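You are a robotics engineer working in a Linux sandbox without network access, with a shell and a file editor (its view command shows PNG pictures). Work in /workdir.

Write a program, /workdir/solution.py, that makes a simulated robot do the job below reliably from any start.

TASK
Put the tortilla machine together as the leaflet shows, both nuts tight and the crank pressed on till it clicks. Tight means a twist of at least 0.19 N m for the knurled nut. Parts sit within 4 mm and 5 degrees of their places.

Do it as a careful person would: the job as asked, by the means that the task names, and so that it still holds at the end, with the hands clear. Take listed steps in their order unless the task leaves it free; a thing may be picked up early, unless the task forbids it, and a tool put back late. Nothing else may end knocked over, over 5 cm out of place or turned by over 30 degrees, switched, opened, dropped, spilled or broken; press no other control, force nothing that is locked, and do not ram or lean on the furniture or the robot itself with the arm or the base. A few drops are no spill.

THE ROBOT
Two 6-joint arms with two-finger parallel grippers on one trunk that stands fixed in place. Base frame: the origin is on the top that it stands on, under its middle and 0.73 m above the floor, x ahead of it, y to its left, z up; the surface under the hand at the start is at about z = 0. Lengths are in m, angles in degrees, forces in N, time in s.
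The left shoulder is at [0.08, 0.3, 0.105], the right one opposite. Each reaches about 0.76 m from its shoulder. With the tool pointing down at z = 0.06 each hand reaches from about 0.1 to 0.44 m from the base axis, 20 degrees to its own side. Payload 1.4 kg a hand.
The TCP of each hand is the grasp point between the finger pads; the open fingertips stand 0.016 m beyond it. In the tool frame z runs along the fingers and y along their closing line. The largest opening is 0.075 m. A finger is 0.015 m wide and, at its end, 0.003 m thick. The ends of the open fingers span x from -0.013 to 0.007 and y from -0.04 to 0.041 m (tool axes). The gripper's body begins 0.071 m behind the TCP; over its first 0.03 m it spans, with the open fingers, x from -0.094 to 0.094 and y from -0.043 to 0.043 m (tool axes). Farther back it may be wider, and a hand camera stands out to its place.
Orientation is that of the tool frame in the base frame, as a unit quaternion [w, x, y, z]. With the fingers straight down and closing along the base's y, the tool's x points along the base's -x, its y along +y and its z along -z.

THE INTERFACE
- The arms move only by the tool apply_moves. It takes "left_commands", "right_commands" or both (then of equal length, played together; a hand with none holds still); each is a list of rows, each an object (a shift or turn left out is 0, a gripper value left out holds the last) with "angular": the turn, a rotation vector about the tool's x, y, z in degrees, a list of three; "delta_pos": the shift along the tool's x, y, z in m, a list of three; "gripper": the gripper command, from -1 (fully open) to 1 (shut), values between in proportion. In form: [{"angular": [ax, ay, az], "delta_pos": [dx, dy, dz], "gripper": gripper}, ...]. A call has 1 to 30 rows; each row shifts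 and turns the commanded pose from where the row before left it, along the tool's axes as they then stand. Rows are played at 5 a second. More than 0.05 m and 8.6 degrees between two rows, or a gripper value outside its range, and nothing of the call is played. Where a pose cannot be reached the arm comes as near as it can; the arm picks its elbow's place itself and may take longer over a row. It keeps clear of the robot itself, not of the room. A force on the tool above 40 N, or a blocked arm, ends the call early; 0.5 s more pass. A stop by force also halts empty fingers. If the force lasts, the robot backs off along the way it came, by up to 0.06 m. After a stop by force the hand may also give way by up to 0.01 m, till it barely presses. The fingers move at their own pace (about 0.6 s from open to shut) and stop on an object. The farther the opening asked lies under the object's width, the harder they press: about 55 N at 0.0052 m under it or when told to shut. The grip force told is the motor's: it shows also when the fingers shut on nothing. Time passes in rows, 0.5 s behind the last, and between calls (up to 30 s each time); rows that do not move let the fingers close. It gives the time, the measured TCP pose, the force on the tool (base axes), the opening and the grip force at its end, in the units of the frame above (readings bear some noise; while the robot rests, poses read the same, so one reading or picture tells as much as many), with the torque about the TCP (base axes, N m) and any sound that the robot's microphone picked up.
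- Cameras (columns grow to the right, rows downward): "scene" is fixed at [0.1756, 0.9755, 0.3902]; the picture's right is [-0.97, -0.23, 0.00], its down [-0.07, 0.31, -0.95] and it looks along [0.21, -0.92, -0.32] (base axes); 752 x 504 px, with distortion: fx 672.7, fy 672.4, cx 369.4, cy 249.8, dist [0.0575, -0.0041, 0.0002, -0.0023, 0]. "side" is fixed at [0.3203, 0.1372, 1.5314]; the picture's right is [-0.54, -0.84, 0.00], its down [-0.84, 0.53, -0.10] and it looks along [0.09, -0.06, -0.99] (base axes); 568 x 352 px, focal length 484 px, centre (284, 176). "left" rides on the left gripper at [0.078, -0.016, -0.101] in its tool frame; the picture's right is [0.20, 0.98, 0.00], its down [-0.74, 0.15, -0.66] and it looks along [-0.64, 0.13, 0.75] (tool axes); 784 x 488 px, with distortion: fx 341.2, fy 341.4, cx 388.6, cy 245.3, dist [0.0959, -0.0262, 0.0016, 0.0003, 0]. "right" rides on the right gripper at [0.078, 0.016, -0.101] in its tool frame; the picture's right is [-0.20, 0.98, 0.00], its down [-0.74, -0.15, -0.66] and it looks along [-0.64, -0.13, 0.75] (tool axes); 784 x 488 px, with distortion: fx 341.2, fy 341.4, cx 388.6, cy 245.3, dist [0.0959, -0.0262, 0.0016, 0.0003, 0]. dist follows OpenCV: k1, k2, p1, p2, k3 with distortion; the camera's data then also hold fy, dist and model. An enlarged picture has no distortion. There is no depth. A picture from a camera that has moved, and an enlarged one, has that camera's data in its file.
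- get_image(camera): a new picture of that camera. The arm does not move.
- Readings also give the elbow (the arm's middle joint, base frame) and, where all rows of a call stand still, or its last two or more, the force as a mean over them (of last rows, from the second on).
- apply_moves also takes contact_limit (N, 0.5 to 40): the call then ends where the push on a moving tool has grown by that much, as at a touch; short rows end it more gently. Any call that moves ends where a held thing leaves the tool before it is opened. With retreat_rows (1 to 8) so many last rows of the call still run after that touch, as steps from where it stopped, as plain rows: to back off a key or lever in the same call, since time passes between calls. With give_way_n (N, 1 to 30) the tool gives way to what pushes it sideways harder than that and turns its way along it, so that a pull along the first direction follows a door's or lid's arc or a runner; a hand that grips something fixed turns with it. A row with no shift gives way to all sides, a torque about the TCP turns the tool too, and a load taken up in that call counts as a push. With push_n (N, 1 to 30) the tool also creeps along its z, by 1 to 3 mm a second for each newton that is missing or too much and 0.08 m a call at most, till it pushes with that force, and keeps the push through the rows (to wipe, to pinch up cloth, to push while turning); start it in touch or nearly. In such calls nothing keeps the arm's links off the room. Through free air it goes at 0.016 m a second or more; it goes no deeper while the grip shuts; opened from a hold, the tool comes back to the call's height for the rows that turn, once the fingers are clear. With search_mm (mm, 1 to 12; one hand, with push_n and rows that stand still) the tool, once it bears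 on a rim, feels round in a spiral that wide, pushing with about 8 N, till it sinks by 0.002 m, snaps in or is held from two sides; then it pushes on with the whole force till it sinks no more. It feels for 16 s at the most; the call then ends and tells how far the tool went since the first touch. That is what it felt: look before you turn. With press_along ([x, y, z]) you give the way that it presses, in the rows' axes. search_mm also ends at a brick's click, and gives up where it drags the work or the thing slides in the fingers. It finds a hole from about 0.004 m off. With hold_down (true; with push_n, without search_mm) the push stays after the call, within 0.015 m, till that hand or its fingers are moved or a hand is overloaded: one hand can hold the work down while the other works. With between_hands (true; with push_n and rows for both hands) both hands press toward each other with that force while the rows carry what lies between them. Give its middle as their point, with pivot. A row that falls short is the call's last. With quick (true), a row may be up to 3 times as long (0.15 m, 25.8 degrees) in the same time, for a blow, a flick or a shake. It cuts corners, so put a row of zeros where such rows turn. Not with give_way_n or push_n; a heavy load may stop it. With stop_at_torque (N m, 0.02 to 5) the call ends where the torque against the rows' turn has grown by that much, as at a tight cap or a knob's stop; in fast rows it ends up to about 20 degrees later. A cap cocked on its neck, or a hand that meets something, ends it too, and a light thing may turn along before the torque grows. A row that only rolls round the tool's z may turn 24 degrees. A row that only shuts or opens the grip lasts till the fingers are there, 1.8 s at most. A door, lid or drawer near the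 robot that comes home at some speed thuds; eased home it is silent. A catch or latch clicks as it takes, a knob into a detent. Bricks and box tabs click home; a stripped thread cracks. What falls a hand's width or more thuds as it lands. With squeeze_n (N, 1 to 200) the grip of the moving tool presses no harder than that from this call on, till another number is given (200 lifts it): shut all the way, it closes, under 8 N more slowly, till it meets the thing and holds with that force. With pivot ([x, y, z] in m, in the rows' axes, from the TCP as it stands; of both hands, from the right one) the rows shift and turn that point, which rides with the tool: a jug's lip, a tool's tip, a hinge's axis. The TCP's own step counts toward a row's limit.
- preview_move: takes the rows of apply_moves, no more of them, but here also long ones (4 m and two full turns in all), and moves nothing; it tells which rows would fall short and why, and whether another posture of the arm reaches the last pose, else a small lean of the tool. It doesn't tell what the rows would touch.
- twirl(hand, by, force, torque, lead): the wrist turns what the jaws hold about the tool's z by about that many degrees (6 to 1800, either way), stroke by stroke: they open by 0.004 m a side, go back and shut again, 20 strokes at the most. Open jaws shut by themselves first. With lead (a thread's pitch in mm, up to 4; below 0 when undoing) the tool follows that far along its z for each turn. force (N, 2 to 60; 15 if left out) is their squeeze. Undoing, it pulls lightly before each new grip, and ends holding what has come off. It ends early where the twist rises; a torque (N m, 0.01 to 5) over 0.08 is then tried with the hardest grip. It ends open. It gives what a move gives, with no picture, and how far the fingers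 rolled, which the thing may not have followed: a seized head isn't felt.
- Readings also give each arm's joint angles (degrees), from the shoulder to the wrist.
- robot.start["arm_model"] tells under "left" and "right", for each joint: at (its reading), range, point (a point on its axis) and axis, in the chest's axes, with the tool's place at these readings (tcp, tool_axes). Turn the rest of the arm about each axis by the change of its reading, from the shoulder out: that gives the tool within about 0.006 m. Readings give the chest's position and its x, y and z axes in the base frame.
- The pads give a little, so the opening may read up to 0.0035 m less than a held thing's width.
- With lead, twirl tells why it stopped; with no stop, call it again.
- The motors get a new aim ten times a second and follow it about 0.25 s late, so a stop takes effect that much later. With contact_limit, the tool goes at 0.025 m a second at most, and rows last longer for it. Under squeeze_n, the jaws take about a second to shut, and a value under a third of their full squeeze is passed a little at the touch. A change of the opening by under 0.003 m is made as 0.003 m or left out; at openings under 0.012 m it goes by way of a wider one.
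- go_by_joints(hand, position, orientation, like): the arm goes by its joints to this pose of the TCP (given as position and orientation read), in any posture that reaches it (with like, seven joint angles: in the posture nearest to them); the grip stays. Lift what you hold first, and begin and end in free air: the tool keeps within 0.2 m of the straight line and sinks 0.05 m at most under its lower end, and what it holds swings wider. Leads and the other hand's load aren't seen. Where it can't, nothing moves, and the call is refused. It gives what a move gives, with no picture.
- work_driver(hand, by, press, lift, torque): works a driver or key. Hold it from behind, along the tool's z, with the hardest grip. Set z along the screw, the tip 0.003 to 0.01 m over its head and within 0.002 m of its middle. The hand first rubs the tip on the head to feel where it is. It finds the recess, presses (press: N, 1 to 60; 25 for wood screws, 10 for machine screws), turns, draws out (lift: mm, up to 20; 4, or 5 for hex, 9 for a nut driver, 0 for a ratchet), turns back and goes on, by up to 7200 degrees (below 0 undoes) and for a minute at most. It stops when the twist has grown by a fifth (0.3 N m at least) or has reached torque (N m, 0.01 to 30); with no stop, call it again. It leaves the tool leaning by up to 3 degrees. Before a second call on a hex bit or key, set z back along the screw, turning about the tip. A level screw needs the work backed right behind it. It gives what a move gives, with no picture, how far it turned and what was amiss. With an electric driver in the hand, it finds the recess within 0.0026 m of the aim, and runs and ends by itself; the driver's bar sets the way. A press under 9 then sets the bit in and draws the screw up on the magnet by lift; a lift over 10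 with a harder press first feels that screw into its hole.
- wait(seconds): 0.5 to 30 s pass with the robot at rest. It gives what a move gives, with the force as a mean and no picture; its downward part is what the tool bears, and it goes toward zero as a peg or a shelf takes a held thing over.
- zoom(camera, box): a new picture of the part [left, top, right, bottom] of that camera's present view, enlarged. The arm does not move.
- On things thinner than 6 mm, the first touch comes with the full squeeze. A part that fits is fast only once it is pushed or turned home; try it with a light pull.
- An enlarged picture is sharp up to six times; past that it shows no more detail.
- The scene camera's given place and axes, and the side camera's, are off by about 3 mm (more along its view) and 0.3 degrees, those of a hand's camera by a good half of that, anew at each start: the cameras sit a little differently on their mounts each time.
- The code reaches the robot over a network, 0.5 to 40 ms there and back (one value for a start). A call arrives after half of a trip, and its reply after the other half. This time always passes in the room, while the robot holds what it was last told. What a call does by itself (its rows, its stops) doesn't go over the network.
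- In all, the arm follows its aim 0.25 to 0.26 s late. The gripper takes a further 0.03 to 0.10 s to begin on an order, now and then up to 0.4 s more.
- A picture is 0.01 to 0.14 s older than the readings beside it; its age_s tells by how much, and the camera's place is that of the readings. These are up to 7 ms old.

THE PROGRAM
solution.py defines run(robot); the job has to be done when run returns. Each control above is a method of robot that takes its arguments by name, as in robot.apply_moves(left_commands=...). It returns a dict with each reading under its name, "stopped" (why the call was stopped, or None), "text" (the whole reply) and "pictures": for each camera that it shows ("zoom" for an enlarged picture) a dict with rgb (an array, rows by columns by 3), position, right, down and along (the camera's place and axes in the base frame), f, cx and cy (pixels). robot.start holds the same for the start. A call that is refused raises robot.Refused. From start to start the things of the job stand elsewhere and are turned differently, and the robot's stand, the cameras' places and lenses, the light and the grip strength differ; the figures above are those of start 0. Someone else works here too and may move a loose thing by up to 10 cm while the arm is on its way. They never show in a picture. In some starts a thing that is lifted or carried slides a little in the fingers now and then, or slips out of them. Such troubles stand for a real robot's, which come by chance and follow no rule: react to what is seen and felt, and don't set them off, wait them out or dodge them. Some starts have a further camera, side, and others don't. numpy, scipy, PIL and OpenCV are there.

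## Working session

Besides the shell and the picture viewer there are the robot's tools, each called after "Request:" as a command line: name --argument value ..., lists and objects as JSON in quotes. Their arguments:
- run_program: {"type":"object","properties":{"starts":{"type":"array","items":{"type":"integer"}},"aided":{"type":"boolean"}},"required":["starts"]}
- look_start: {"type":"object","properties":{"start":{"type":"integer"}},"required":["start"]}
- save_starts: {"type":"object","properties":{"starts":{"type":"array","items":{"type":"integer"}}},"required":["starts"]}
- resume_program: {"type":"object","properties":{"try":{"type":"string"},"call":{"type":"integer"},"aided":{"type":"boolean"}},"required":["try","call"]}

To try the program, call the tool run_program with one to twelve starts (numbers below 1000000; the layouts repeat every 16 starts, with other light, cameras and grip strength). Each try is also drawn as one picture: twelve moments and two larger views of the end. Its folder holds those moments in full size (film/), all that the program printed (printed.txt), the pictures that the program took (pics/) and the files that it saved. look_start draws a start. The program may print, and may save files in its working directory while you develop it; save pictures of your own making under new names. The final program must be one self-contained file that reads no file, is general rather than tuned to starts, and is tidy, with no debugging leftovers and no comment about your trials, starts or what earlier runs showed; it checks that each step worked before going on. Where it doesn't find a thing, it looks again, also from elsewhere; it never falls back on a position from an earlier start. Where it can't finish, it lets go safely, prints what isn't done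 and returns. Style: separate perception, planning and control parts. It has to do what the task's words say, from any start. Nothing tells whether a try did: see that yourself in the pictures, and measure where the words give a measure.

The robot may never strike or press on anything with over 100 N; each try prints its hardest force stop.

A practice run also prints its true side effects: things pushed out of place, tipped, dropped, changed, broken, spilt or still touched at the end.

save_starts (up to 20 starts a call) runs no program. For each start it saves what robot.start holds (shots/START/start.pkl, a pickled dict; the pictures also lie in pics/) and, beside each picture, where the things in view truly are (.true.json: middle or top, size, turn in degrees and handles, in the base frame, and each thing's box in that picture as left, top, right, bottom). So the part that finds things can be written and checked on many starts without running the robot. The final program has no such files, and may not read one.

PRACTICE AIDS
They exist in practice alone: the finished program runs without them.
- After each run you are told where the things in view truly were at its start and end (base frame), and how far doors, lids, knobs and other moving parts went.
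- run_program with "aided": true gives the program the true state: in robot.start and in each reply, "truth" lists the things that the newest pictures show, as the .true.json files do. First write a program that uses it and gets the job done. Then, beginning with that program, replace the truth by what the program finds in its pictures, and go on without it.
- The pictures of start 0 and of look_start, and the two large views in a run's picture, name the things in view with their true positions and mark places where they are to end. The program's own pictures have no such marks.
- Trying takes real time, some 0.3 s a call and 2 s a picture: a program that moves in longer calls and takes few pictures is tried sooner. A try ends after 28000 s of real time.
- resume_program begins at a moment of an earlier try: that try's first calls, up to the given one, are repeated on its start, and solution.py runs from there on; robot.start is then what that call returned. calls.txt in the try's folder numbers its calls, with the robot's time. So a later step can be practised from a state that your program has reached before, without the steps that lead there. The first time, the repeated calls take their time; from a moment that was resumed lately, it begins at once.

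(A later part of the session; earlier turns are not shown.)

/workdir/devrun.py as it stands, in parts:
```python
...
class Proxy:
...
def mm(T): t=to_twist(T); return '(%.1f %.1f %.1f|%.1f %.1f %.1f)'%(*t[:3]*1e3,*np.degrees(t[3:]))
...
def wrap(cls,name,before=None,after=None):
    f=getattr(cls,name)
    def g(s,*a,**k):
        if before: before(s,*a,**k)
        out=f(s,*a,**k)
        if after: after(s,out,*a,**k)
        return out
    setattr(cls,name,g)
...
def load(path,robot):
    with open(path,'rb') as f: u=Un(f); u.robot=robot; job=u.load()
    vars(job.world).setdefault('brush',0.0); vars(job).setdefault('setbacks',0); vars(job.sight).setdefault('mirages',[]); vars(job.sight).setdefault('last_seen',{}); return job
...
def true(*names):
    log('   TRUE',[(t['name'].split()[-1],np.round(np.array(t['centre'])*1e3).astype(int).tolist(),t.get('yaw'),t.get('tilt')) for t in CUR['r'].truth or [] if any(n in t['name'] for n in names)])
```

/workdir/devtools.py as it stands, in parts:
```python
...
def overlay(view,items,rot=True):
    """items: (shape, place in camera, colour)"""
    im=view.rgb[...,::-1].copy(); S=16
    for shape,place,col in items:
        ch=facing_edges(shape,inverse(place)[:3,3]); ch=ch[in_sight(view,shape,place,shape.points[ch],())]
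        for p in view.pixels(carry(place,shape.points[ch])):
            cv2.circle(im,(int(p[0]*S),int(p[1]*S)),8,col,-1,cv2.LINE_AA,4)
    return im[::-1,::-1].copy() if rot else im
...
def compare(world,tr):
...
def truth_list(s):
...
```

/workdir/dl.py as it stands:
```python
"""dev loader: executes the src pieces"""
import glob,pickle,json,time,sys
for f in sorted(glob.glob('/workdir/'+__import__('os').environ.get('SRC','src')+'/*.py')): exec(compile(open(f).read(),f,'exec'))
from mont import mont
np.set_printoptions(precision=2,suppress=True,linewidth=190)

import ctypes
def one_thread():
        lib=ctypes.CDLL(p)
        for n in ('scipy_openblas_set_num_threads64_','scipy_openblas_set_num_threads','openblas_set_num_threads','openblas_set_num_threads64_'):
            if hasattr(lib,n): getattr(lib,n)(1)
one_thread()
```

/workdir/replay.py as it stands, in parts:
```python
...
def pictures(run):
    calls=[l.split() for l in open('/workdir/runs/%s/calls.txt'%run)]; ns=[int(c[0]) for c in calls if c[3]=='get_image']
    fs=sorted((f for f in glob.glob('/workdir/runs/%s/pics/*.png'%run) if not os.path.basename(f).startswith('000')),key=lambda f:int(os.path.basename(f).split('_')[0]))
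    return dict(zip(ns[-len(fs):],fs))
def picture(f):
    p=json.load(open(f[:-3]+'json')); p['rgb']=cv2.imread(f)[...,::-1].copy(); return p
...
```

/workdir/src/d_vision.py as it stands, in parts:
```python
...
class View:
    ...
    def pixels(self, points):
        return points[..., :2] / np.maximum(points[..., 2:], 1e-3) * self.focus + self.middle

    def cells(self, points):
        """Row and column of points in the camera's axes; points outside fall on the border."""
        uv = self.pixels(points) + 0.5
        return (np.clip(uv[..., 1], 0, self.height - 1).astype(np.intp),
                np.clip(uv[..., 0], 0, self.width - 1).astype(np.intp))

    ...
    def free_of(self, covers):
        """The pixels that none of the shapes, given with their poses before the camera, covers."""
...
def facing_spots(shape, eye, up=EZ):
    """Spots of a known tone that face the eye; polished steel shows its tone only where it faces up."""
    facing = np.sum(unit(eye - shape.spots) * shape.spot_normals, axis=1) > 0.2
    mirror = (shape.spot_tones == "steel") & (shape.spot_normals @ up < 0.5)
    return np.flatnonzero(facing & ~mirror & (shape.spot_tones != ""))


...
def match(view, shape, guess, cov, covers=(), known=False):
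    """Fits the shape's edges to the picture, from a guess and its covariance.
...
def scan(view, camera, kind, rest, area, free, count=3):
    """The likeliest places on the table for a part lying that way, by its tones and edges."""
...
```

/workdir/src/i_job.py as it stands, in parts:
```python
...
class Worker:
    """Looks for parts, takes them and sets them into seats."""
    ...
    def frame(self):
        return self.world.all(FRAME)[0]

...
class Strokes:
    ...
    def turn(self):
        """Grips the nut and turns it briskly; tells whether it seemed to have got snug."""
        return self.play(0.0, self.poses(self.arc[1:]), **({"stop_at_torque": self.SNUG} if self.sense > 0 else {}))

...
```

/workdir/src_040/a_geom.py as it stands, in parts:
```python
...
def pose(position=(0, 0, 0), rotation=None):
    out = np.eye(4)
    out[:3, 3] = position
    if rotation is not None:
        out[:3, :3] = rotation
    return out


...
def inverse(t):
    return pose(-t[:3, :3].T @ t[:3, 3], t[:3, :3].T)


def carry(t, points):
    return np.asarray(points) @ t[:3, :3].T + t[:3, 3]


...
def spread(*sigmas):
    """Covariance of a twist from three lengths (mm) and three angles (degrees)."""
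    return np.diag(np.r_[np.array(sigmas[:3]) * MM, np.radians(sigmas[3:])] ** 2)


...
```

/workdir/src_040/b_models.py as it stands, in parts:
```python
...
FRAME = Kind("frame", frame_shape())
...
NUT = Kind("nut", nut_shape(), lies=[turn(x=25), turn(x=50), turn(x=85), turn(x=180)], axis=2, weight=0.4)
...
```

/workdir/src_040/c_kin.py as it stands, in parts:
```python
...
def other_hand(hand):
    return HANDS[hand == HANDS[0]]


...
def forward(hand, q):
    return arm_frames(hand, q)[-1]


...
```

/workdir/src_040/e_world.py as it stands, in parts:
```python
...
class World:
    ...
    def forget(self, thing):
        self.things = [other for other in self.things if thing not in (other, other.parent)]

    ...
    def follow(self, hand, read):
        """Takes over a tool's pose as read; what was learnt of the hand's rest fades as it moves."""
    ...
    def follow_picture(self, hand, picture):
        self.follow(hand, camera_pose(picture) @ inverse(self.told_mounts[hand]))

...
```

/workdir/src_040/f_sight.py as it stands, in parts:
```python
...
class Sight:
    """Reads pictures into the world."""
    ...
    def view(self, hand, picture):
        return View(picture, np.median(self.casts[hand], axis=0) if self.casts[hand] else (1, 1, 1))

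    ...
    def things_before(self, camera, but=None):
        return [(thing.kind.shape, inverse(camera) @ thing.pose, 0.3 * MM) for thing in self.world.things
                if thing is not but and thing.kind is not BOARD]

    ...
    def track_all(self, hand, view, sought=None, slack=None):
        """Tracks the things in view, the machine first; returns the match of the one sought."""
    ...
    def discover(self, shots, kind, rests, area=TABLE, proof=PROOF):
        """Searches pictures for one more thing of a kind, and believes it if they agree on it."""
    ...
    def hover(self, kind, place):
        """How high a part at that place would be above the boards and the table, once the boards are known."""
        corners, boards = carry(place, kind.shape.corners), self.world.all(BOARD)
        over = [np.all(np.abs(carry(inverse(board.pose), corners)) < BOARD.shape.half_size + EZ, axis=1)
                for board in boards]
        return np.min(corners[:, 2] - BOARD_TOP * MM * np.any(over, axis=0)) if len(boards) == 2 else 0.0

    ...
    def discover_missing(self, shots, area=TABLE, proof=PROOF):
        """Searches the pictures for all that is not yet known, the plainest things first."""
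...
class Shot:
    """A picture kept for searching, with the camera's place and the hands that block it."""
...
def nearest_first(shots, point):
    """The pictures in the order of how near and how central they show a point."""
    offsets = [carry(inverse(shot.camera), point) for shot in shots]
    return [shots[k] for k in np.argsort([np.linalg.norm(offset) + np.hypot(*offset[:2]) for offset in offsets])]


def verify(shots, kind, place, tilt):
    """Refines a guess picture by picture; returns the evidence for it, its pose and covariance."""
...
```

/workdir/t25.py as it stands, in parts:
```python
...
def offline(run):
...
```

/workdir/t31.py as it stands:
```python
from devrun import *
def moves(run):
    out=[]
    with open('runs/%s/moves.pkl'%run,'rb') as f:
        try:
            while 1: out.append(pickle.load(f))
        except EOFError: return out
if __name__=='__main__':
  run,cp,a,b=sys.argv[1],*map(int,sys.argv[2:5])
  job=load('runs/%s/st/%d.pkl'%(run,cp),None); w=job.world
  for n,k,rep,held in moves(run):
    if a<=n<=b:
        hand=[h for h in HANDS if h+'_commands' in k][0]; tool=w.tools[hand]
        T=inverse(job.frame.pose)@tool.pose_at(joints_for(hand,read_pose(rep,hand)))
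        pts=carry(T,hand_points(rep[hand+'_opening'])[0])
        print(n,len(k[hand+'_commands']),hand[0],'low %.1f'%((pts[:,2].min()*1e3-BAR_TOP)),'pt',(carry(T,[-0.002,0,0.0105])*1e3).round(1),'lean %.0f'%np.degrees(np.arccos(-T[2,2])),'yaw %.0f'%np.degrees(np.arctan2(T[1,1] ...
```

```bash
cd /workdir && python - <<'E'
import json,glob,os,collections
for s in sorted(int(d) for d in os.listdir('shots') if d.isdigit()):
    T={}
    for f in glob.glob(f'shots/{s}/pics/*.true.json'):
        j=json.load(open(f)); j=j['things'] if isinstance(j,dict) else j
        for t in j:
            if 'centre' in t: T[t['name'],tuple(t['centre'])]=t
    odd=[(t['name'],t['centre'],t.get('tilt')) for t in T.values() if t.get('tilt') and t['tilt']>1 and any(k in t['name'] for k in ('nut','bar','lid','slide','hopper','guard','roller'))]
    if odd or s%16==15: print(s,s%16,odd,[t['centre'] for t in T.values() if 'nut' in t['name']] if s%16==15 else '')
E
```

```text
0 0 [('white roller', [0.375, 0.353, 0.035], 90), ('blue roller', [0.295, 0.364, 0.035], 90), ('bearing bar', [0.446, 0.171, 0.018], 10), ('dough hopper', [0.494, -0.234, 0.032], 2)] 
1 1 [('white roller', [0.375, 0.353, 0.035], 90), ('blue roller', [0.295, 0.364, 0.035], 90)] 
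2 2 [('white roller', [0.375, 0.453, 0.035], 90), ('blue roller', [0.295, 0.464, 0.035], 90), ('hopper lid', [0.515, -0.275, 0.024], 8)] 
3 3 [('white roller', [0.379, 0.415, 0.035], 90), ('blue roller', [0.299, 0.425, 0.035], 90)] 
4 4 [('white roller', [0.375, 0.303, 0.035], 90), ('blue roller', [0.295, 0.314, 0.035], 90)] 
5 5 [('white roller', [0.375, 0.353, 0.035], 90), ('blue roller', [0.295, 0.364, 0.035], 90)] 
6 6 [('white roller', [0.375, 0.253, 0.035], 90), ('blue roller', [0.295, 0.264, 0.035], 90), ('bearing bar', [0.463, 0.06, 0.018], 10), ('dough hopper', [0.509, -0.26, 0.033], 2)] 
7 7 [('white roller', [0.375, 0.353, 0.035], 90), ('blue roller', [0.295, 0.364, 0.035], 90), ('hopper lid', [0.502, -0.361, 0.024], 11)] 
8 8 [('white roller', [0.375, 0.353, 0.035], 90), ('blue roller', [0.295, 0.364, 0.035], 90)] 
9 9 [('white roller', [0.375, 0.353, 0.035], 90), ('blue roller', [0.295, 0.364, 0.035], 90)] 
10 10 [('white roller', [0.375, 0.353, 0.035], 90), ('blue roller', [0.295, 0.364, 0.035], 90)] 
11 11 [('white roller', [0.375, 0.453, 0.035], 90), ('blue roller', [0.295, 0.464, 0.035], 90), ('dough hopper', [0.483, -0.015, 0.031], 4)] 
12 12 [('white roller', [0.375, 0.453, 0.035], 90), ('blue roller', [0.295, 0.464, 0.035], 90)] 
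13 13 [('white roller', [0.375, 0.353, 0.035], 90), ('blue roller', [0.295, 0.364, 0.035], 90)] 
14 14 [('white roller', [0.375, 0.253, 0.035], 90), ('blue roller', [0.295, 0.264, 0.035], 90)] 
15 15 [('white roller', [0.379, 0.322, 0.035], 90), ('blue roller', [0.299, 0.332, 0.035], 90), ('bearing bar', [0.451, 0.128, 0.018], 10), ('knurled nut', [0.386, 0.126, 0.011], 57)] [[0.386, 0.126, 0.011], [0.294, 0.168, 0.016]]
300 12 [('white roller', [0.375, 0.453, 0.035], 90), ('blue roller', [0.295, 0.464, 0.035], 90)] 
301 13 [('white roller', [0.375, 0.353, 0.035], 90), ('blue roller', [0.295, 0.364, 0.035], 90)] 
302 14 [('white roller', [0.375, 0.253, 0.035], 90), ('blue roller', [0.295, 0.264, 0.035], 90)] 
303 15 [('white roller', [0.379, 0.322, 0.035], 90), ('blue roller', [0.299, 0.332, 0.035], 90), ('bearing bar', [0.451, 0.128, 0.018], 10), ('knurled nut', [0.386, 0.126, 0.011], 57)] [[0.386, 0.126, 0.011], [0.294, 0.168, 0.016]]
304 0 [('white roller', [0.375, 0.353, 0.035], 90), ('blue roller', [0.295, 0.364, 0.035], 90), ('bearing bar', [0.446, 0.171, 0.018], 10), ('dough hopper', [0.494, -0.234, 0.032], 2)] 
305 1 [('white roller', [0.375, 0.353, 0.035], 90), ('blue roller', [0.295, 0.364, 0.035], 90)] 
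306 2 [('white roller', [0.375, 0.453, 0.035], 90), ('blue roller', [0.295, 0.464, 0.035], 90), ('hopper lid', [0.515, -0.275, 0.024], 8)] 
307 3 [('white roller', [0.379, 0.415, 0.035], 90), ('blue roller', [0.299, 0.425, 0.035], 90)] 
308 4 [('white roller', [0.375, 0.303, 0.035], 90), ('blue roller', [0.295, 0.314, 0.035], 90)] 
309 5 [('white roller', [0.375, 0.353, 0.035], 90), ('blue roller', [0.295, 0.364, 0.035], 90)] 
310 6 [('white roller', [0.375, 0.253, 0.035], 90), ('blue roller', [0.295, 0.264, 0.035], 90), ('bearing bar', [0.463, 0.06, 0.018], 10), ('dough hopper', [0.509, -0.26, 0.033], 2)] 
311 7 [('white roller', [0.375, 0.353, 0.035], 90), ('blue roller', [0.295, 0.364, 0.035], 90), ('hopper lid', [0.502, -0.361, 0.024], 11)] 
312 8 [('white roller', [0.375, 0.353, 0.035], 90), ('blue roller', [0.295, 0.364, 0.035], 90)] 
313 9 [('white roller', [0.375, 0.353, 0.035], 90), ('blue roller', [0.295, 0.364, 0.035], 90)] 
314 10 [('white roller', [0.375, 0.353, 0.035], 90), ('blue roller', [0.295, 0.364, 0.035], 90)] 
315 11 [('white roller', [0.375, 0.453, 0.035], 90), ('blue roller', [0.295, 0.464, 0.035], 90), ('dough hopper', [0.483, -0.015, 0.031], 4)] 
316 12 [('white roller', [0.375, 0.453, 0.035], 90), ('blue roller', [0.295, 0.464, 0.035], 90)] 
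317 13 [('white roller', [0.375, 0.353, 0.035], 90), ('blue roller', [0.295, 0.364, 0.035], 90)] 
318 14 [('white roller', [0.375, 0.253, 0.035], 90), ('blue roller', [0.295, 0.264, 0.035], 90)] 
319 15 [('white roller', [0.379, 0.322, 0.035], 90), ('blue roller', [0.299, 0.332, 0.035], 90), ('bearing bar', [0.451, 0.128, 0.018], 10), ('knurled nut', [0.386, 0.126, 0.011], 57)] [[0.386, 0.126, 0.011], [0.294, 0.168, 0.016]]
320 0 [('white roller', [0.375, 0.353, 0.035], 90), ('blue roller', [0.295, 0.364, 0.035], 90), ('bearing bar', [0.446, 0.171, 0.018], 10), ('dough hopper', [0.494, -0.234, 0.032], 2)] 
321 1 [('white roller', [0.375, 0.353, 0.035], 90), ('blue roller', [0.295, 0.364, 0.035], 90)] 
322 2 [('white roller', [0.375, 0.453, 0.035], 90), ('blue roller', [0.295, 0.464, 0.035], 90), ('hopper lid', [0.515, -0.275, 0.024], 8)] 
323 3 [('white roller', [0.379, 0.415, 0.035], 90), ('blue roller', [0.299, 0.425, 0.035], 90)] 
324 4 [('white roller', [0.375, 0.303, 0.035], 90), ('blue roller', [0.295, 0.314, 0.035], 90)] 
325 5 [('white roller', [0.375, 0.353, 0.035], 90), ('blue roller', [0.295, 0.364, 0.035], 90)] 
326 6 [('white roller', [0.375, 0.253, 0.035], 90), ('blue roller', [0.295, 0.264, 0.035], 90), ('bearing bar', [0.463, 0.06, 0.018], 10), ('dough hopper', [0.509, -0.26, 0.033], 2)] 
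327 7 [('white roller', [0.375, 0.353, 0.035], 90), ('blue roller', [0.295, 0.364, 0.035], 90), ('hopper lid', [0.502, -0.361, 0.024], 11)] 
328 8 [('white roller', [0.375, 0.353, 0.035], 90), ('blue roller', [0.295, 0.364, 0.035], 90)] 
329 9 [('white roller', [0.375, 0.353, 0.035], 90), ('blue roller', [0.295, 0.364, 0.035], 90)] 
330 10 [('white roller', [0.375, 0.353, 0.035], 90), ('blue roller', [0.295, 0.364, 0.035], 90)] 
331 11 [('white roller', [0.375, 0.453, 0.035], 90), ('blue roller', [0.295, 0.464, 0.035], 90), ('dough hopper', [0.483, -0.015, 0.031], 4)] 
332 12 [('white roller', [0.375, 0.453, 0.035], 90), ('blue roller', [0.295, 0.464, 0.035], 90)] 
333 13 [('white roller', [0.375, 0.353, 0.035], 90), ('blue roller', [0.295, 0.364, 0.035], 90)] 
334 14 [('white roller', [0.375, 0.253, 0.035], 90), ('blue roller', [0.295, 0.264, 0.035], 90)] 
335 15 [('white roller', [0.379, 0.322, 0.035], 90), ('blue roller', [0.299, 0.332, 0.035], 90), ('bearing bar', [0.451, 0.128, 0.018], 10), ('knurled nut', [0.386, 0.126, 0.011], 57)] [[0.386, 0.126, 0.011], [0.294, 0.168, 0.016]]
336 0 [('white roller', [0.375, 0.353, 0.035], 90), ('blue roller', [0.295, 0.364, 0.035], 90), ('bearing bar', [0.446, 0.171, 0.018], 10), ('dough hopper', [0.494, -0.234, 0.032], 2)] 
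337 1 [('white roller', [0.375, 0.353, 0.035], 90), ('blue roller', [0.295, 0.364, 0.035], 90)] 
338 2 [('white roller', [0.375, 0.453, 0.035], 90), ('blue roller', [0.295, 0.464, 0.035], 90), ('hopper lid', [0.515, -0.275, 0.024], 8)] 
339 3 [('white roller', [0.379, 0.415, 0.035], 90), ('blue roller', [0.299, 0.425, 0.035], 90)] 
340 4 [('white roller', [0.375, 0.303, 0.035], 90), ('blue roller', [0.295, 0.314, 0.035], 90)] 
341 5 [('white roller', [0.375, 0.353, 0.035], 90), ('blue roller', [0.295, 0.364, 0.035], 90)] 
342 6 [('white roller', [0.375, 0.253, 0.035], 90), ('blue roller', [0.295, 0.264, 0.035], 90), ('bearing bar', [0.463, 0.06, 0.018], 10), ('dough hopper', [0.509, -0.26, 0.033], 2)] 
343 7 [('white roller', [0.375, 0.353, 0.035], 90), ('blue roller', [0.295, 0.364, 0.035], 90), ('hopper lid', [0.502, -0.361, 0.024], 11)] 
344 8 [('white roller', [0.375, 0.353, 0.035], 90), ('blue roller', [0.295, 0.364, 0.035], 90)] 
345 9 [('white roller', [0.375, 0.353, 0.035], 90), ('blue roller', [0.295, 0.364, 0.035], 90)] 
346 10 [('white roller', [0.375, 0.353, 0.035], 90), ('blue roller', [0.295, 0.364, 0.035], 90)] 
347 11 [('white roller', [0.375, 0.453, 0.035], 90), ('blue roller', [0.295, 0.464, 0.035], 90), ('dough hopper', [0.483, -0.015, 0.031], 4)] 
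348 12 [('white roller', [0.375, 0.453, 0.035], 90), ('blue roller', [0.295, 0.464, 0.035], 90)] 
349 13 [('white roller', [0.375, 0.353, 0.035], 90), ('blue roller', [0.295, 0.364, 0.035], 90)] 
350 14 [('white roller', [0.375, 0.253, 0.035], 90), ('blue roller', [0.295, 0.264, 0.035], 90)] 
351 15 [('white roller', [0.379, 0.322, 0.035], 90), ('blue roller', [0.299, 0.332, 0.035], 90), ('bearing bar', [0.451, 0.128, 0.018], 10), ('knurled nut', [0.386, 0.126, 0.011], 57)] [[0.386, 0.126, 0.011], [0.294, 0.168, 0.016]]
352 0 [('white roller', [0.375, 0.353, 0.035], 90), ('blue roller', [0.295, 0.364, 0.035], 90), ('bearing bar', [0.446, 0.171, 0.018], 10), ('dough hopper', [0.494, -0.234, 0.032], 2)] 
353 1 [('white roller', [0.375, 0.353, 0.035], 90), ('blue roller', [0.295, 0.364, 0.035], 90)] 
354 2 [('white roller', [0.375, 0.453, 0.035], 90), ('blue roller', [0.295, 0.464, 0.035], 90), ('hopper lid', [0.515, -0.275, 0.024], 8)] 
355 3 [('white roller', [0.379, 0.415, 0.035], 90), ('blue roller', [0.299, 0.425, 0.035], 90)] 
356 4 [('white roller', [0.375, 0.303, 0.035], 90), ('blue roller', [0.295, 0.314, 0.035], 90)] 
357 5 [('white roller', [0.375, 0.353, 0.035], 90), ('blue roller', [0.295, 0.364, 0.035], 90)] 
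358 6 [('white roller', [0.375, 0.253, 0.035], 90), ('blue roller', [0.295, 0.264, 0.035], 90), ('bearing bar', [0.463, 0.06, 0.018], 10), ('dough hopper', [0.509, -0.26, 0.033], 2)] 
359 7 [('white roller', [0.375, 0.353, 0.035], 90), ('blue roller', [0.295, 0.364, 0.035], 90), ('hopper lid', [0.502, -0.361, 0.024], 11)] 
360 8 [('white roller', [0.375, 0.353, 0.035], 90), ('blue roller', [0.295, 0.364, 0.035], 90)] 
361 9 [('white roller', [0.375, 0.353, 0.035], 90), ('blue roller', [0.295, 0.364, 0.035], 90)] 
362 10 [('white roller', [0.375, 0.353, 0.035], 90), ('blue roller', [0.295, 0.364, 0.035], 90)] 
363 11 [('white roller', [0.375, 0.453, 0.035], 90), ('blue roller', [0.295, 0.464, 0.035], 90), ('dough hopper', [0.483, -0.015, 0.031], 4)] 
364 12 [('white roller', [0.375, 0.453, 0.035], 90), ('blue roller', [0.295, 0.464, 0.035], 90)] 
365 13 [('white roller', [0.375, 0.353, 0.035], 90), ('blue roller', [0.295, 0.364, 0.035], 90)] 
366 14 [('white roller', [0.375, 0.253, 0.035], 90), ('blue roller', [0.295, 0.264, 0.035], 90)] 
367 15 [('white roller', [0.379, 0.322, 0.035], 90), ('blue roller', [0.299, 0.332, 0.035], 90), ('bearing bar', [0.451, 0.128, 0.018], 10), ('knurled nut', [0.386, 0.126, 0.011], 57)] [[0.386, 0.126, 0.011], [0.294, 0.168, 0.016]]
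368 0 [('white roller', [0.375, 0.353, 0.035], 90), ('blue roller', [0.295, 0.364, 0.035], 90), ('bearing bar', [0.446, 0.171, 0.018], 10), ('dough hopper', [0.494, -0.234, 0.032], 2)] 
369 1 [('white roller', [0.375, 0.353, 0.035], 90), ('blue roller', [0.295, 0.364, 0.035], 90)] 
370 2 [('white roller', [0.375, 0.453, 0.035], 90), ('blue roller', [0.295, 0.464, 0.035], 90), ('hopper lid', [0.515, -0.275, 0.024], 8)] 
371 3 [('white roller', [0.379, 0.415, 0.035], 90), ('blue roller', [0.299, 0.425, 0.035], 90)] 
372 4 [('white roller', [0.375, 0.303, 0.035], 90), ('blue roller', [0.295, 0.314, 0.035], 90)] 
373 5 [('white roller', [0.375, 0.353, 0.035], 90), ('blue roller', [0.295, 0.364, 0.035], 90)] 
374 6 [('white roller', [0.375, 0.253, 0.035], 90), ('blue roller', [0.295, 0.264, 0.035], 90), ('bearing bar', [0.463, 0.06, 0.018], 10), ('dough hopper', [0.509, -0.26, 0.033], 2)] 
375 7 [('white roller', [0.375, 0.353, 0.035], 90), ('blue roller', [0.295, 0.364, 0.035], 90), ('hopper lid', [0.502, -0.361, 0.024], 11)] 
376 8 [('white roller', [0.375, 0.353, 0.035], 90), ('blue roller', [0.295, 0.364, 0.035], 90)] 
377 9 [('white roller', [0.375, 0.353, 0.035], 90), ('blue roller', [0.295, 0.364, 0.035], 90)] 
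378 10 [('white roller', [0.375, 0.353, 0.035], 90), ('blue roller', [0.295, 0.364, 0.035], 90)] 
379 11 [('white roller', [0.375, 0.453, 0.035], 90), ('blue roller', [0.295, 0.464, 0.035], 90), ('dough hopper', [0.483, -0.015, 0.031], 4)] 
380 12 [('white roller', [0.375, 0.453, 0.035], 90), ('blue roller', [0.295, 0.464, 0.035], 90)] 
381 13 [('white roller', [0.375, 0.353, 0.035], 90), ('blue roller', [0.295, 0.364, 0.035], 90)] 
382 14 [('white roller', [0.375, 0.253, 0.035], 90), ('blue roller', [0.295, 0.264, 0.035], 90)] 
383 15 [('white roller', [0.379, 0.322, 0.035], 90), ('blue roller', [0.299, 0.332, 0.035], 90), ('bearing bar', [0.451, 0.128, 0.018], 10), ('knurled nut', [0.386, 0.126, 0.011], 57)] [[0.386, 0.126, 0.011], [0.294, 0.168, 0.016]]
384 0 [('white roller', [0.375, 0.353, 0.035], 90), ('blue roller', [0.295, 0.364, 0.035], 90), ('bearing bar', [0.446, 0.171, 0.018], 10), ('dough hopper', [0.494, -0.234, 0.032], 2)] 
385 1 [('white roller', [0.375, 0.353, 0.035], 90), ('blue roller', [0.295, 0.364, 0.035], 90)] 
386 2 [('white roller', [0.375, 0.453, 0.035], 90), ('blue roller', [0.295, 0.464, 0.035], 90), ('hopper lid', [0.515, -0.275, 0.024], 8)] 
387 3 [('white roller', [0.379, 0.415, 0.035], 90), ('blue roller', [0.299, 0.425, 0.035], 90)] 
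388 4 [('white roller', [0.375, 0.303, 0.035], 90), ('blue roller', [0.295, 0.314, 0.035], 90)] 
389 5 [('white roller', [0.375, 0.353, 0.035], 90), ('blue roller', [0.295, 0.364, 0.035], 90)] 
390 6 [('white roller', [0.375, 0.253, 0.035], 90), ('blue roller', [0.295, 0.264, 0.035], 90), ('bearing bar', [0.463, 0.06, 0.018], 10), ('dough hopper', [0.509, -0.26, 0.033], 2)] 
391 7 [('white roller', [0.375, 0.353, 0.035], 90), ('blue roller', [0.295, 0.364, 0.035], 90), ('hopper lid', [0.502, -0.361, 0.024], 11)] 
392 8 [('white roller', [0.375, 0.353, 0.035], 90), ('blue roller', [0.295, 0.364, 0.035], 90)] 
393 9 [('white roller', [0.375, 0.353, 0.035], 90), ('blue roller', [0.295, 0.364, 0.035], 90)] 
394 10 [('white roller', [0.375, 0.353, 0.035], 90), ('blue roller', [0.295, 0.364, 0.035], 90)] 
395 11 [('white roller', [0.375, 0.453, 0.035], 90), ('blue roller', [0.295, 0.464, 0.035], 90), ('dough hopper', [0.483, -0.015, 0.031], 4)] 
396 12 [('white roller', [0.375, 0.453, 0.035], 90), ('blue roller', [0.295, 0.464, 0.035], 90)] 
397 13 [('white roller', [0.375, 0.353, 0.035], 90), ('blue roller', [0.295, 0.364, 0.035], 90)] 
398 14 [('white roller', [0.375, 0.253, 0.035], 90), ('blue roller', [0.295, 0.264, 0.035], 90)] 
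399 15 [('white roller', [0.379, 0.322, 0.035], 90), ('blue roller', [0.299, 0.332, 0.035], 90), ('bearing bar', [0.451, 0.128, 0.018], 10), ('knurled nut', [0.386, 0.126, 0.011], 57)] [[0.386, 0.126, 0.011], [0.294, 0.168, 0.016]]
400 0 [('white roller', [0.375, 0.353, 0.035], 90), ('blue roller', [0.295, 0.364, 0.035], 90), ('bearing bar', [0.446, 0.171, 0.018], 10), ('dough hopper', [0.494, -0.234, 0.032], 2)] 
401 1 [('white roller', [0.375, 0.353, 0.035], 90), ('blue roller', [0.295, 0.364, 0.035], 90)] 
402 2 [('white roller', [0.375, 0.453, 0.035], 90), ('blue roller', [0.295, 0.464, 0.035], 90), ('hopper lid', [0.515, -0.275, 0.024], 8)] 
403 3 [('white roller', [0.379, 0.415, 0.035], 90), ('blue roller', [0.299, 0.425, 0.035], 90)] 
404 4 [('white roller', [0.375, 0.303, 0.035], 90), ('blue roller', [0.295, 0.314, 0.035], 90)] 
405 5 [('white roller', [0.375, 0.353, 0.035], 90), ('blue roller', [0.295, 0.364, 0.035], 90)] 
406 6 [('white roller', [0.375, 0.253, 0.035], 90), ('blue roller', [0.295, 0.264, 0.035], 90), ('bearing bar', [0.463, 0.06, 0.018], 10), ('dough hopper', [0.509, -0.26, 0.033], 2)] 
407 7 [('white roller', [0.375, 0.353, 0.035], 90), ('blue roller', [0.295, 0.364, 0.035], 90), ('hopper lid', [0.502, -0.361, 0.024], 11)] 
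408 8 [('white roller', [0.375, 0.353, 0.035], 90), ('blue roller', [0.295, 0.364, 0.035], 90)] 
409 9 [('white roller', [0.375, 0.353, 0.035], 90), ('blue roller', [0.295, 0.364, 0.035], 90)] 
410 10 [('white roller', [0.375, 0.353, 0.035], 90), ('blue roller', [0.295, 0.364, 0.035], 90)] 
411 11 [('white roller', [0.375, 0.453, 0.035], 90), ('blue roller', [0.295, 0.464, 0.035], 90), ('dough hopper', [0.483, -0.015, 0.031], 4)] 
412 12 [('white roller', [0.375, 0.453, 0.035], 90), ('blue roller', [0.295, 0.464, 0.035], 90)] 
413 13 [('white roller', [0.375, 0.353, 0.035], 90), ('blue roller', [0.295, 0.364, 0.035], 90)] 
414 14 [('white roller', [0.375, 0.253, 0.035], 90), ('blue roller', [0.295, 0.264, 0.035], 90)] 
415 15 [('white roller', [0.379, 0.322, 0.035], 90), ('blue roller', [0.299, 0.332, 0.035], 90), ('bearing bar', [0.451, 0.128, 0.018], 10), ('knurled nut', [0.386, 0.126, 0.011], 57)] [[0.386, 0.126, 0.011], [0.294, 0.168, 0.016]]
416 0 [('white roller', [0.375, 0.353, 0.035], 90), ('blue roller', [0.295, 0.364, 0.035], 90), ('bearing bar', [0.446, 0.171, 0.018], 10), ('dough hopper', [0.494, -0.234, 0.032], 2)] 
417 1 [('white roller', [0.375, 0.353, 0.035], 90), ('blue roller', [0.295, 0.364, 0.035], 90)] 
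418 2 [('white roller', [0.375, 0.453, 0.035], 90), ('blue roller', [0.295, 0.464, 0.035], 90), ('hopper lid', [0.515, -0.275, 0.024], 8)] 
419 3 [('white roller', [0.379, 0.415, 0.035], 90), ('blue roller', [0.299, 0.425, 0.035], 90)] 
```

```bash
cd /workdir && cat t25.py; cat truth.py | head -50; grep -n "NUT" src/b_models.py; sed -n '/^NUT/,+8p' src/b_models.py; sed -n '/^class Kind/,/^$/p' src/b_models.py
```

```text
"""offline survey from a run's pictures"""
from devtools import *
import resource,dl
from PIL import Image
def run_pics(run,hand=None):
    out=[]
    for f in sorted(glob.glob(f'runs/{run}/pics/*.json')):
        if 'true' in f: continue
        j=json.load(open(f)); j['rgb']=np.array(Image.open(f[:-4]+'png').convert('RGB')); out.append((f.split('/')[-1][:-5],j))
    return out
def offline(run):
    s=int(run.split('start')[1]); P=run_pics(run); P0=[p for p in P if p[0].startswith('000')]; P=P[len(P0):]
    st=dict(pickle.load(open(f'shots/{s%16}/start.pkl','rb')))
    w=World(st); si=Sight(w,st); shots=[]
    for n,p in P[:18]:
        h=n.split('_')[1]; w.follow_picture(h,p); w.tools[h].opening=0.0
        w.follow(other_hand(h),forward(other_hand(h),Worker.PARK))
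        si.calibrate(h,p); shots.append(Shot(si,h,si.view(h,p)))
    return s,w,si,shots
if __name__=='__main__':
    t0=time.process_time(); s,w,si,shots=offline(sys.argv[1]); S=shots[1:9]+shots[10:]
    si.discover_missing(S)
    print('%.0fs'%(time.process_time()-t0),compare(w,truth_list(s)))
    ims=[overlay(sh.view,[(t.kind.shape,inverse(sh.camera)@t.pose,(0,255,0)) for t in w.things]) for sh in S[8:]]
    mont('v/a.jpg',ims,3,scale=0.65)
from dl import *
def truth_pose(t):
    """pose of my model from a truth entry (tilt ignored)"""
    n=t['name']; c=np.array(t['centre']); y=t.get('yaw',0)
    tab={'tortilla machine frame':(FRAME,90),'white roller':(WHITE,180),'blue roller':(BLUE,180),'bearing bar':(BAR,90),'gear guard':(GUARD,90),
         'dough hopper':(HOPPER,90),'hopper lid':(LID,90),'tortilla slide':(SLIDE,90),'knurled nut':(NUT,0),'machine crank':(CRANK,0),'parts board':(BOARD,90)}
    if n not in tab: return None,None
    k,d=tab[n]
    if k is BOARD: c[2]=0.004
    return k,pose(c)@turn(z=y+d)@pose(-k.shape.centre)
162:NUT = Kind("nut", nut_shape(), lies=[turn(x=25), turn(x=50), turn(x=85), turn(x=180)], axis=2, weight=0.4)
NUT = Kind("nut", nut_shape(), lies=[turn(x=25), turn(x=50), turn(x=85), turn(x=180)], axis=2, weight=0.4)
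GUARD = Kind("gear guard", guard_shape(), lies=[turn(x=-90), turn(x=85)], weight=0.6)
HOPPER = Kind("hopper", hopper_shape(), HALF_TURN, [turn(y=79), turn(x=180)], weight=1.8)
LID = Kind("lid", lid_shape(), HALF_TURN, [turn(y=139)], weight=0.4)
SLIDE = Kind("slide", slide_shape(), weight=0.9)
CRANK = Kind("crank", crank_shape(), lies=[turn(x=180)], weight=0.6)

STANDS = {WHITE: CRADLE, BLUE: CRADLE, GUARD: HOLDER}
STORED = {kind: Kind(kind.name, Shape(kind.shape.solids + stand.shape.solids)) for kind, stand in STANDS.items()}
class Kind:
    """A kind of part: its shape, the turns that leave it the same, the ways it can lie, and its weight (N)."""
```

```bash
cd /workdir && cat > t83.py <<'E'
from t25 import *
class R: start=None; Refused=Exception
import devrun
ref=devrun.load(sorted(glob.glob('runs/047_start319/st/*.pkl'),key=lambda f:int(f.split('/')[-1][:-4]))[0],devrun.Proxy(R))
rn=min(ref.world.all(NUT),key=lambda t:t.pose[2,2]); rel=inverse(ref.frame.pose)@rn.pose; print('ref',devrun.mm(rn.pose),np.degrees(np.arccos(rn.pose[2,2])))
for run in sys.argv[1:]:
    s,w,si,shots=offline(run); S=shots[1:9]+shots[10:]
    _r=Sight.refine
    def refine(self,sh,kind,g):
        out=_r(self,sh,kind,g)
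        if kind is NUT: print('refine',[(carry(x,NUT.shape.centre)*1e3).round().astype(int).tolist() for x in g],'->%.2f'%out[0],devrun.mm(out[1]))
        return out
    Sight.refine=refine
    si.discover_missing(S); Sight.refine=_r
    print(run,compare(w,truth_list(s%16)))
    T=w.all(FRAME)[0].pose@rel; ims=[]
    for t in w.all(NUT):
        if t.pose[2,2]<0.9: w.forget(t)
    for sh in S: sh.covers=sh.hands+si.things_before(sh.camera)
    ev,T,_=verify(S,NUT,T,14); print('verify at ref %.2f'%ev,devrun.mm(T))
    for sh in nearest_first(S,T[:3,3])[:8]:
        P=inverse(sh.camera)@T; f=match(sh.view,NUT.shape,P,spread(1.5,1.5,1.5,3,3,3),sh.covers)
        u,v=sh.view.pixels(carry(P,NUT.shape.centre)).astype(int)
        sp=facing_spots(NUT.shape,inverse(f.place)[:3,3]); c=sh.view.cells(carry(f.place,NUT.shape.spots[sp])); L,a,b=np.median(sh.view.lab[c],axis=0)
        print(sh.hand,'d %.2f'%np.linalg.norm(P[:3,3]),'merit %.2f sup %.2f tint %.2f clut %.2f len %.0f'%(f.merit,f.support,f.tint,f.clutter,f.length),'L %.0f sat %.2f hue %.0f'%(L,np.hypot(a,b)/(L+16),np.degrees(np.arctan2(b,a))))
        if 40<u<744 and 40<v<448:
            ims.append(np.vstack([cv2.resize(i[v-40:v+40,u-40:u+40],None,fx=3,fy=3,interpolation=cv2.INTER_CUBIC) for i in (sh.view.rgb[...,::-1],overlay(sh.view,[(NUT.shape,f.place,(0,255,0))],False))]))
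    cv2.imwrite('v/a.jpg',np.hstack(ims[:6]))
E
python t83.py 047_start367
```

```text
ref (299.2 175.0 8.4|-0.3 -0.3 -0.2) 0.4171139761756579
047_start367 frame MISSING; white roller MISSING; blue roller MISSING; bearing bar MISSING; bearing bar MISSING; gear guard MISSING; hopper MISSING; lid MISSING; slide MISSING; nut MISSING; nut MISSING; crank MISSING; board MISSING; board MISSINGTraceback (most recent call last):
  File "/workdir/t83.py", line 16, in <module>
    T=w.all(FRAME)[0].pose@rel; ims=[]
      ~~~~~~~~~~~~^^^
IndexError: list index out of range
```

View /workdir/v/a.jpg

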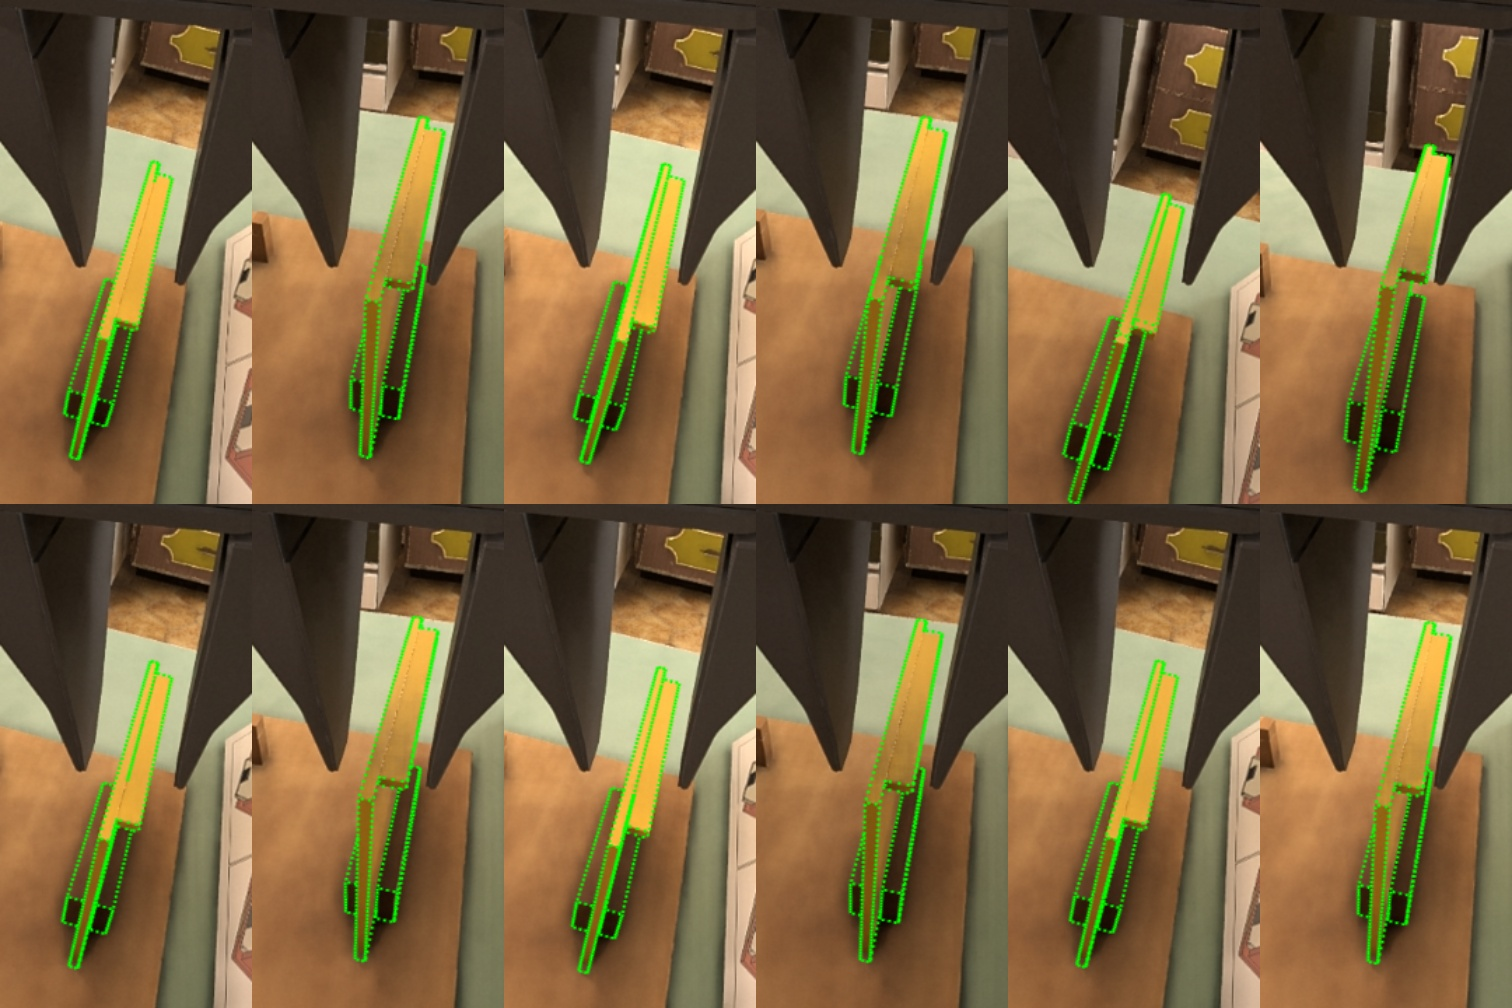

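```bash
cd /workdir && cat > t83.py <<'E'
from replay import *
class R: start=None; Refused=Exception
def shots_of(run,cp,a,b):
    job=load('runs/%s/st/%d.pkl'%(run,cp),Proxy(R)); w=job.world; s=job.sight; shots=[]
    for n,f in sorted(pictures(run).items()):
        if a<n<=b:
            hand='left' if 'left' in f else 'right'; p=picture(f); w.follow_picture(hand,p); w.tools[hand].opening=0.0
            w.follow(other_hand(hand),forward(other_hand(hand),Worker.PARK))
            view=s.view(hand,p); s.track_all(hand,view); shots.append(Shot(s,hand,view))
    return job,shots
if __name__=='__main__':
    run,cp,a,b=sys.argv[1],*map(int,sys.argv[2:5])
    job,S=shots_of(run,cp,a,b); w=job.world; si=job.sight
    wrap(Sight,'refine',None,lambda s,out,sh,kind,g:print('refine',[(carry(x,NUT.shape.centre)*1e3).round().astype(int).tolist() for x in g],'->%.2f'%out[0],mm(out[1])))
    t=si.discover(S,NUT,NUT.rests); print(t and mm(t.pose))
    if t: w.forget(t)
    mid=np.array([0.386,0.126,0.011])+w.all(FRAME)[0].pose[:3,3]*[1,1,0]-[0.325,-0.005,0]
    ev,T,_=max((verify(S,NUT,pose(mid)@turn(z=y)@turn(x=57)@pose(-NUT.shape.centre),14) for y in range(0,360,30)),key=first); print('verify at ref %.2f'%ev,mm(T),np.degrees(np.arccos(T[2,2])),si.hover(NUT,T),carry(T,NUT.shape.centre))
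    ims=[]
    for sh in nearest_first(S,T[:3,3])[:8]:
        P=inverse(sh.camera)@T; f=match(sh.view,NUT.shape,P,spread(1.5,1.5,1.5,3,3,3),sh.covers)
        u,v=sh.view.pixels(carry(P,NUT.shape.centre)).astype(int)
        sp=facing_spots(NUT.shape,inverse(f.place)[:3,3]); c=sh.view.cells(carry(f.place,NUT.shape.spots[sp])); L,a,b=np.median(sh.view.lab[c],axis=0)
        print(sh.hand,'d %.2f'%np.linalg.norm(P[:3,3]),'merit %.2f sup %.2f tint %.2f clut %.2f len %.0f'%(f.merit,f.support,f.tint,f.clutter,f.length),'L %.0f sat %.2f hue %.0f'%(L,np.hypot(a,b)/(L+16),np.degrees(np.arctan2(b,a))))
        if 40<u<744 and 40<v<448:
            ims.append(np.vstack([cv2.resize(i[v-40:v+40,u-40:u+40],None,fx=3,fy=3,interpolation=cv2.INTER_CUBIC) for i in (sh.view.rgb[...,::-1],overlay(sh.view,[(NUT.shape,f.place,(0,255,0))],False))]))
    cv2.imwrite('v/a.jpg',np.hstack(ims[:6]))
E
python t83.py 047_start367 71 0 38
```

```text
refine [[385, 127, 14], [385, 127, 14], [385, 125, 15], [383, 125, 12], [385, 127, 14], [385, 125, 15], [385, 132, 12], [378, 135, 12]] ->-0.21 (388.0 117.3 7.0|10.0 -99.4 -134.9)
None
verify at ref 0.44 (387.8 133.1 4.2|59.4 -13.1 16.7) 60.58288938505391 -0.004173759375125597 [0.39 0.13 0.01]
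left d 0.34 merit 0.58 sup 0.71 tint 0.66 clut 0.21 len 144 L 28 sat 0.47 hue 90
left d 0.36 merit 0.56 sup 0.66 tint 0.73 clut 0.29 len 138 L 37 sat 0.54 hue 81
left d 0.40 merit 0.55 sup 0.62 tint 0.76 clut 0.24 len 114 L 41 sat 0.51 hue 83
left d 0.34 merit 0.70 sup 0.79 tint 0.76 clut 0.25 len 174 L 34 sat 0.57 hue 81
right d 0.50 merit 0.00 sup 0.00 tint 0.00 clut 0.00 len 0 L 9 sat 0.05 hue 96
left d 0.39 merit 0.47 sup 0.67 tint 0.54 clut 0.19 len 144 L 26 sat 0.44 hue 91
right d 0.45 merit 0.00 sup 0.00 tint 0.00 clut 0.00 len 0 L 13 sat 0.84 hue 34
right d 0.54 merit 0.00 sup 0.00 tint 0.00 clut 0.00 len 0 L 13 sat 0.03 hue 73
```

View /workdir/v/a.jpg

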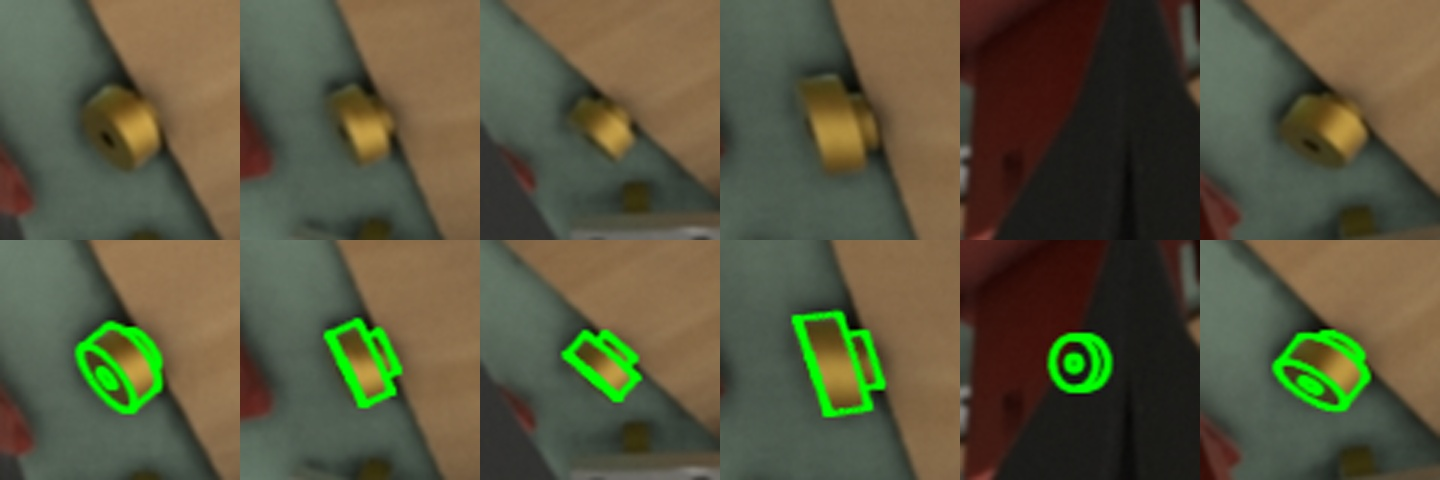

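```bash
cd /workdir && cat > t84.py <<'E'
from t83 import *
run,cp,a,b=sys.argv[1],*map(int,sys.argv[2:5])
job,S=shots_of(run,cp,a,b); w=job.world; si=job.sight
for sh in S: sh.covers=sh.hands+si.things_before(sh.camera)
mid=np.array([0.386,0.126,0.011])+w.all(FRAME)[0].pose[:3,3]*[1,1,0]-[0.325,-0.005,0]
ev,T,_=max((verify(S,NUT,pose(mid)@turn(z=y)@turn(x=57)@pose(-NUT.shape.centre),14) for y in range(0,360,30)),key=first)
def show(sh,kind,g):
    for x in g:
        e,P,_=verify(sh,kind,x,14); print('guess',(carry(x,NUT.shape.centre)*1e3).round(),'off %.0f tilt %.0f'%(np.degrees(np.arccos(x[:3,2]@T[:3,2])),np.degrees(np.arccos(x[2,2]))),'-> ev %.2f off %.0f'%(e,np.degrees(np.arccos(P[:3,2]@T[:3,2]))),'hover %.1f'%(si.hover(kind,P)*1e3))
wrap(Sight,'refine',lambda s,sh,k,g:show(sh,k,g),lambda s,out,*a:print('->',out[0]))
si.discover(S,NUT,NUT.rests)
for k,sh in enumerate(S):
    free=sh.view.free_of([c[:2] for c in sh.covers])
    g=[(s,p) for rest in NUT.rests for s,p in scan(sh.view,sh.camera,NUT,rest,TABLE,free) if np.linalg.norm(carry(p,NUT.shape.centre)-mid)<0.02]
    if g: print(k,' '.join('%.2f/%.0f'%(s,np.degrees(np.arccos(p[:3,2]@T[:3,2]))) for s,p in g))
E
python t84.py 047_start367 71 0 38; sed -n '/^class Kind/,/^def /p' src/b_models.py | head -30
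```

```text
guess [385. 127.  14.] off 68 tilt 25 -> ev -0.80 off 71 hover -0.7
guess [385. 127.  14.] off 86 tilt 25 -> ev -1.23 off 86 hover -1.8
guess [385. 125.  15.] off 99 tilt 50 -> ev -1.13 off 99 hover 2.7
guess [383. 125.  12.] off 62 tilt 0 -> ev -0.81 off 67 hover -2.2
guess [385. 127.  14.] off 41 tilt 25 -> ev -0.44 off 2 hover -3.7
guess [385. 125.  15.] off 111 tilt 50 -> ev -1.23 off 111 hover 2.5
guess [385. 132.  12.] off 62 tilt 0 -> ev -0.67 off 69 hover -2.7
guess [378. 135.  12.] off 62 tilt 0 -> ev -1.11 off 62 hover -4.0
-> -0.29493329465283524
1 0.18/62 0.14/62 0.26/86 0.26/47 0.23/84 0.35/111 0.32/90 0.28/41 0.28/136 0.25/31 0.24/81 0.24/118 0.16/118 0.14/118
2 0.25/62 0.14/62 0.37/84 0.36/68 0.31/85 0.40/79 0.36/111 0.32/16 0.36/136 0.28/51 0.27/57 0.26/118
3 0.33/62 0.18/62 0.15/62 0.44/68 0.44/41 0.42/86 0.46/99 0.41/111 0.40/28 0.25/118 0.15/118 0.14/118
4 0.26/62 0.29/84 0.28/47 0.27/84 0.31/16 0.29/79 0.28/109 0.25/110 0.24/31 0.27/118 0.15/118
5 0.30/38 0.29/86 0.25/71 0.30/16 0.19/118 0.14/118
class Kind:
    """A kind of part: its shape, the turns that leave it the same, the ways it can lie, and its weight (N)."""

    def __init__(self, name, shape, same=(), lies=(), axis=None, weight=0.0):
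        self.name, self.shape, self.axis, self.weight = name, shape, axis, weight
        self.same = [np.eye(4), *same]
        self.rests = [self.resting(way) for way in (np.eye(4), *lies)]
        levers = np.sqrt(np.sum(shape.half_size ** 2) - shape.half_size ** 2)
        about = adjoint(pose(shape.centre))
        self.floor = about @ spread(0.15, 0.15, 0.15, *np.degrees(0.3 * MM / levers)) @ about.T

    def resting(self, way):
        """The pose of the part turned that way, its middle over the origin, on the plane z = 0."""
        middle = carry(way, self.shape.centre)
        return shift(-middle[0], -middle[1], -carry(way, self.shape.corners)[:, 2].min()) @ way


HALF_TURN = [turn(z=180)]
FRAME = Kind("frame", frame_shape())
BOARD = Kind("board", Shape([box((-125, 125), (-150, 150), (0, BOARD_TOP), "wood")], spacing=5 * MM), HALF_TURN)
RACK = Kind("towel rack", rack_shape())
CRADLE = Kind("cradle", cradle_shape())
HOLDER = Kind("holder", holder_shape())
WHITE = Kind("white roller", roller_shape("white", -99.5), axis=1, weight=3.0)
BLUE = Kind("blue roller", roller_shape("blue", -77.5), axis=1, weight=3.0)
BAR = Kind("bearing bar", bar_shape(), HALF_TURN, [turn(x=80), turn(x=180)], weight=0.6)
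NUT = Kind("nut", nut_shape(), lies=[turn(x=25), turn(x=50), turn(x=85), turn(x=180)], axis=2, weight=0.4)
GUARD = Kind("gear guard", guard_shape(), lies=[turn(x=-90), turn(x=85)], weight=0.6)
HOPPER = Kind("hopper", hopper_shape(), HALF_TURN, [turn(y=79), turn(x=180)], weight=1.8)
LID = Kind("lid", lid_shape(), HALF_TURN, [turn(y=139)], weight=0.4)
```

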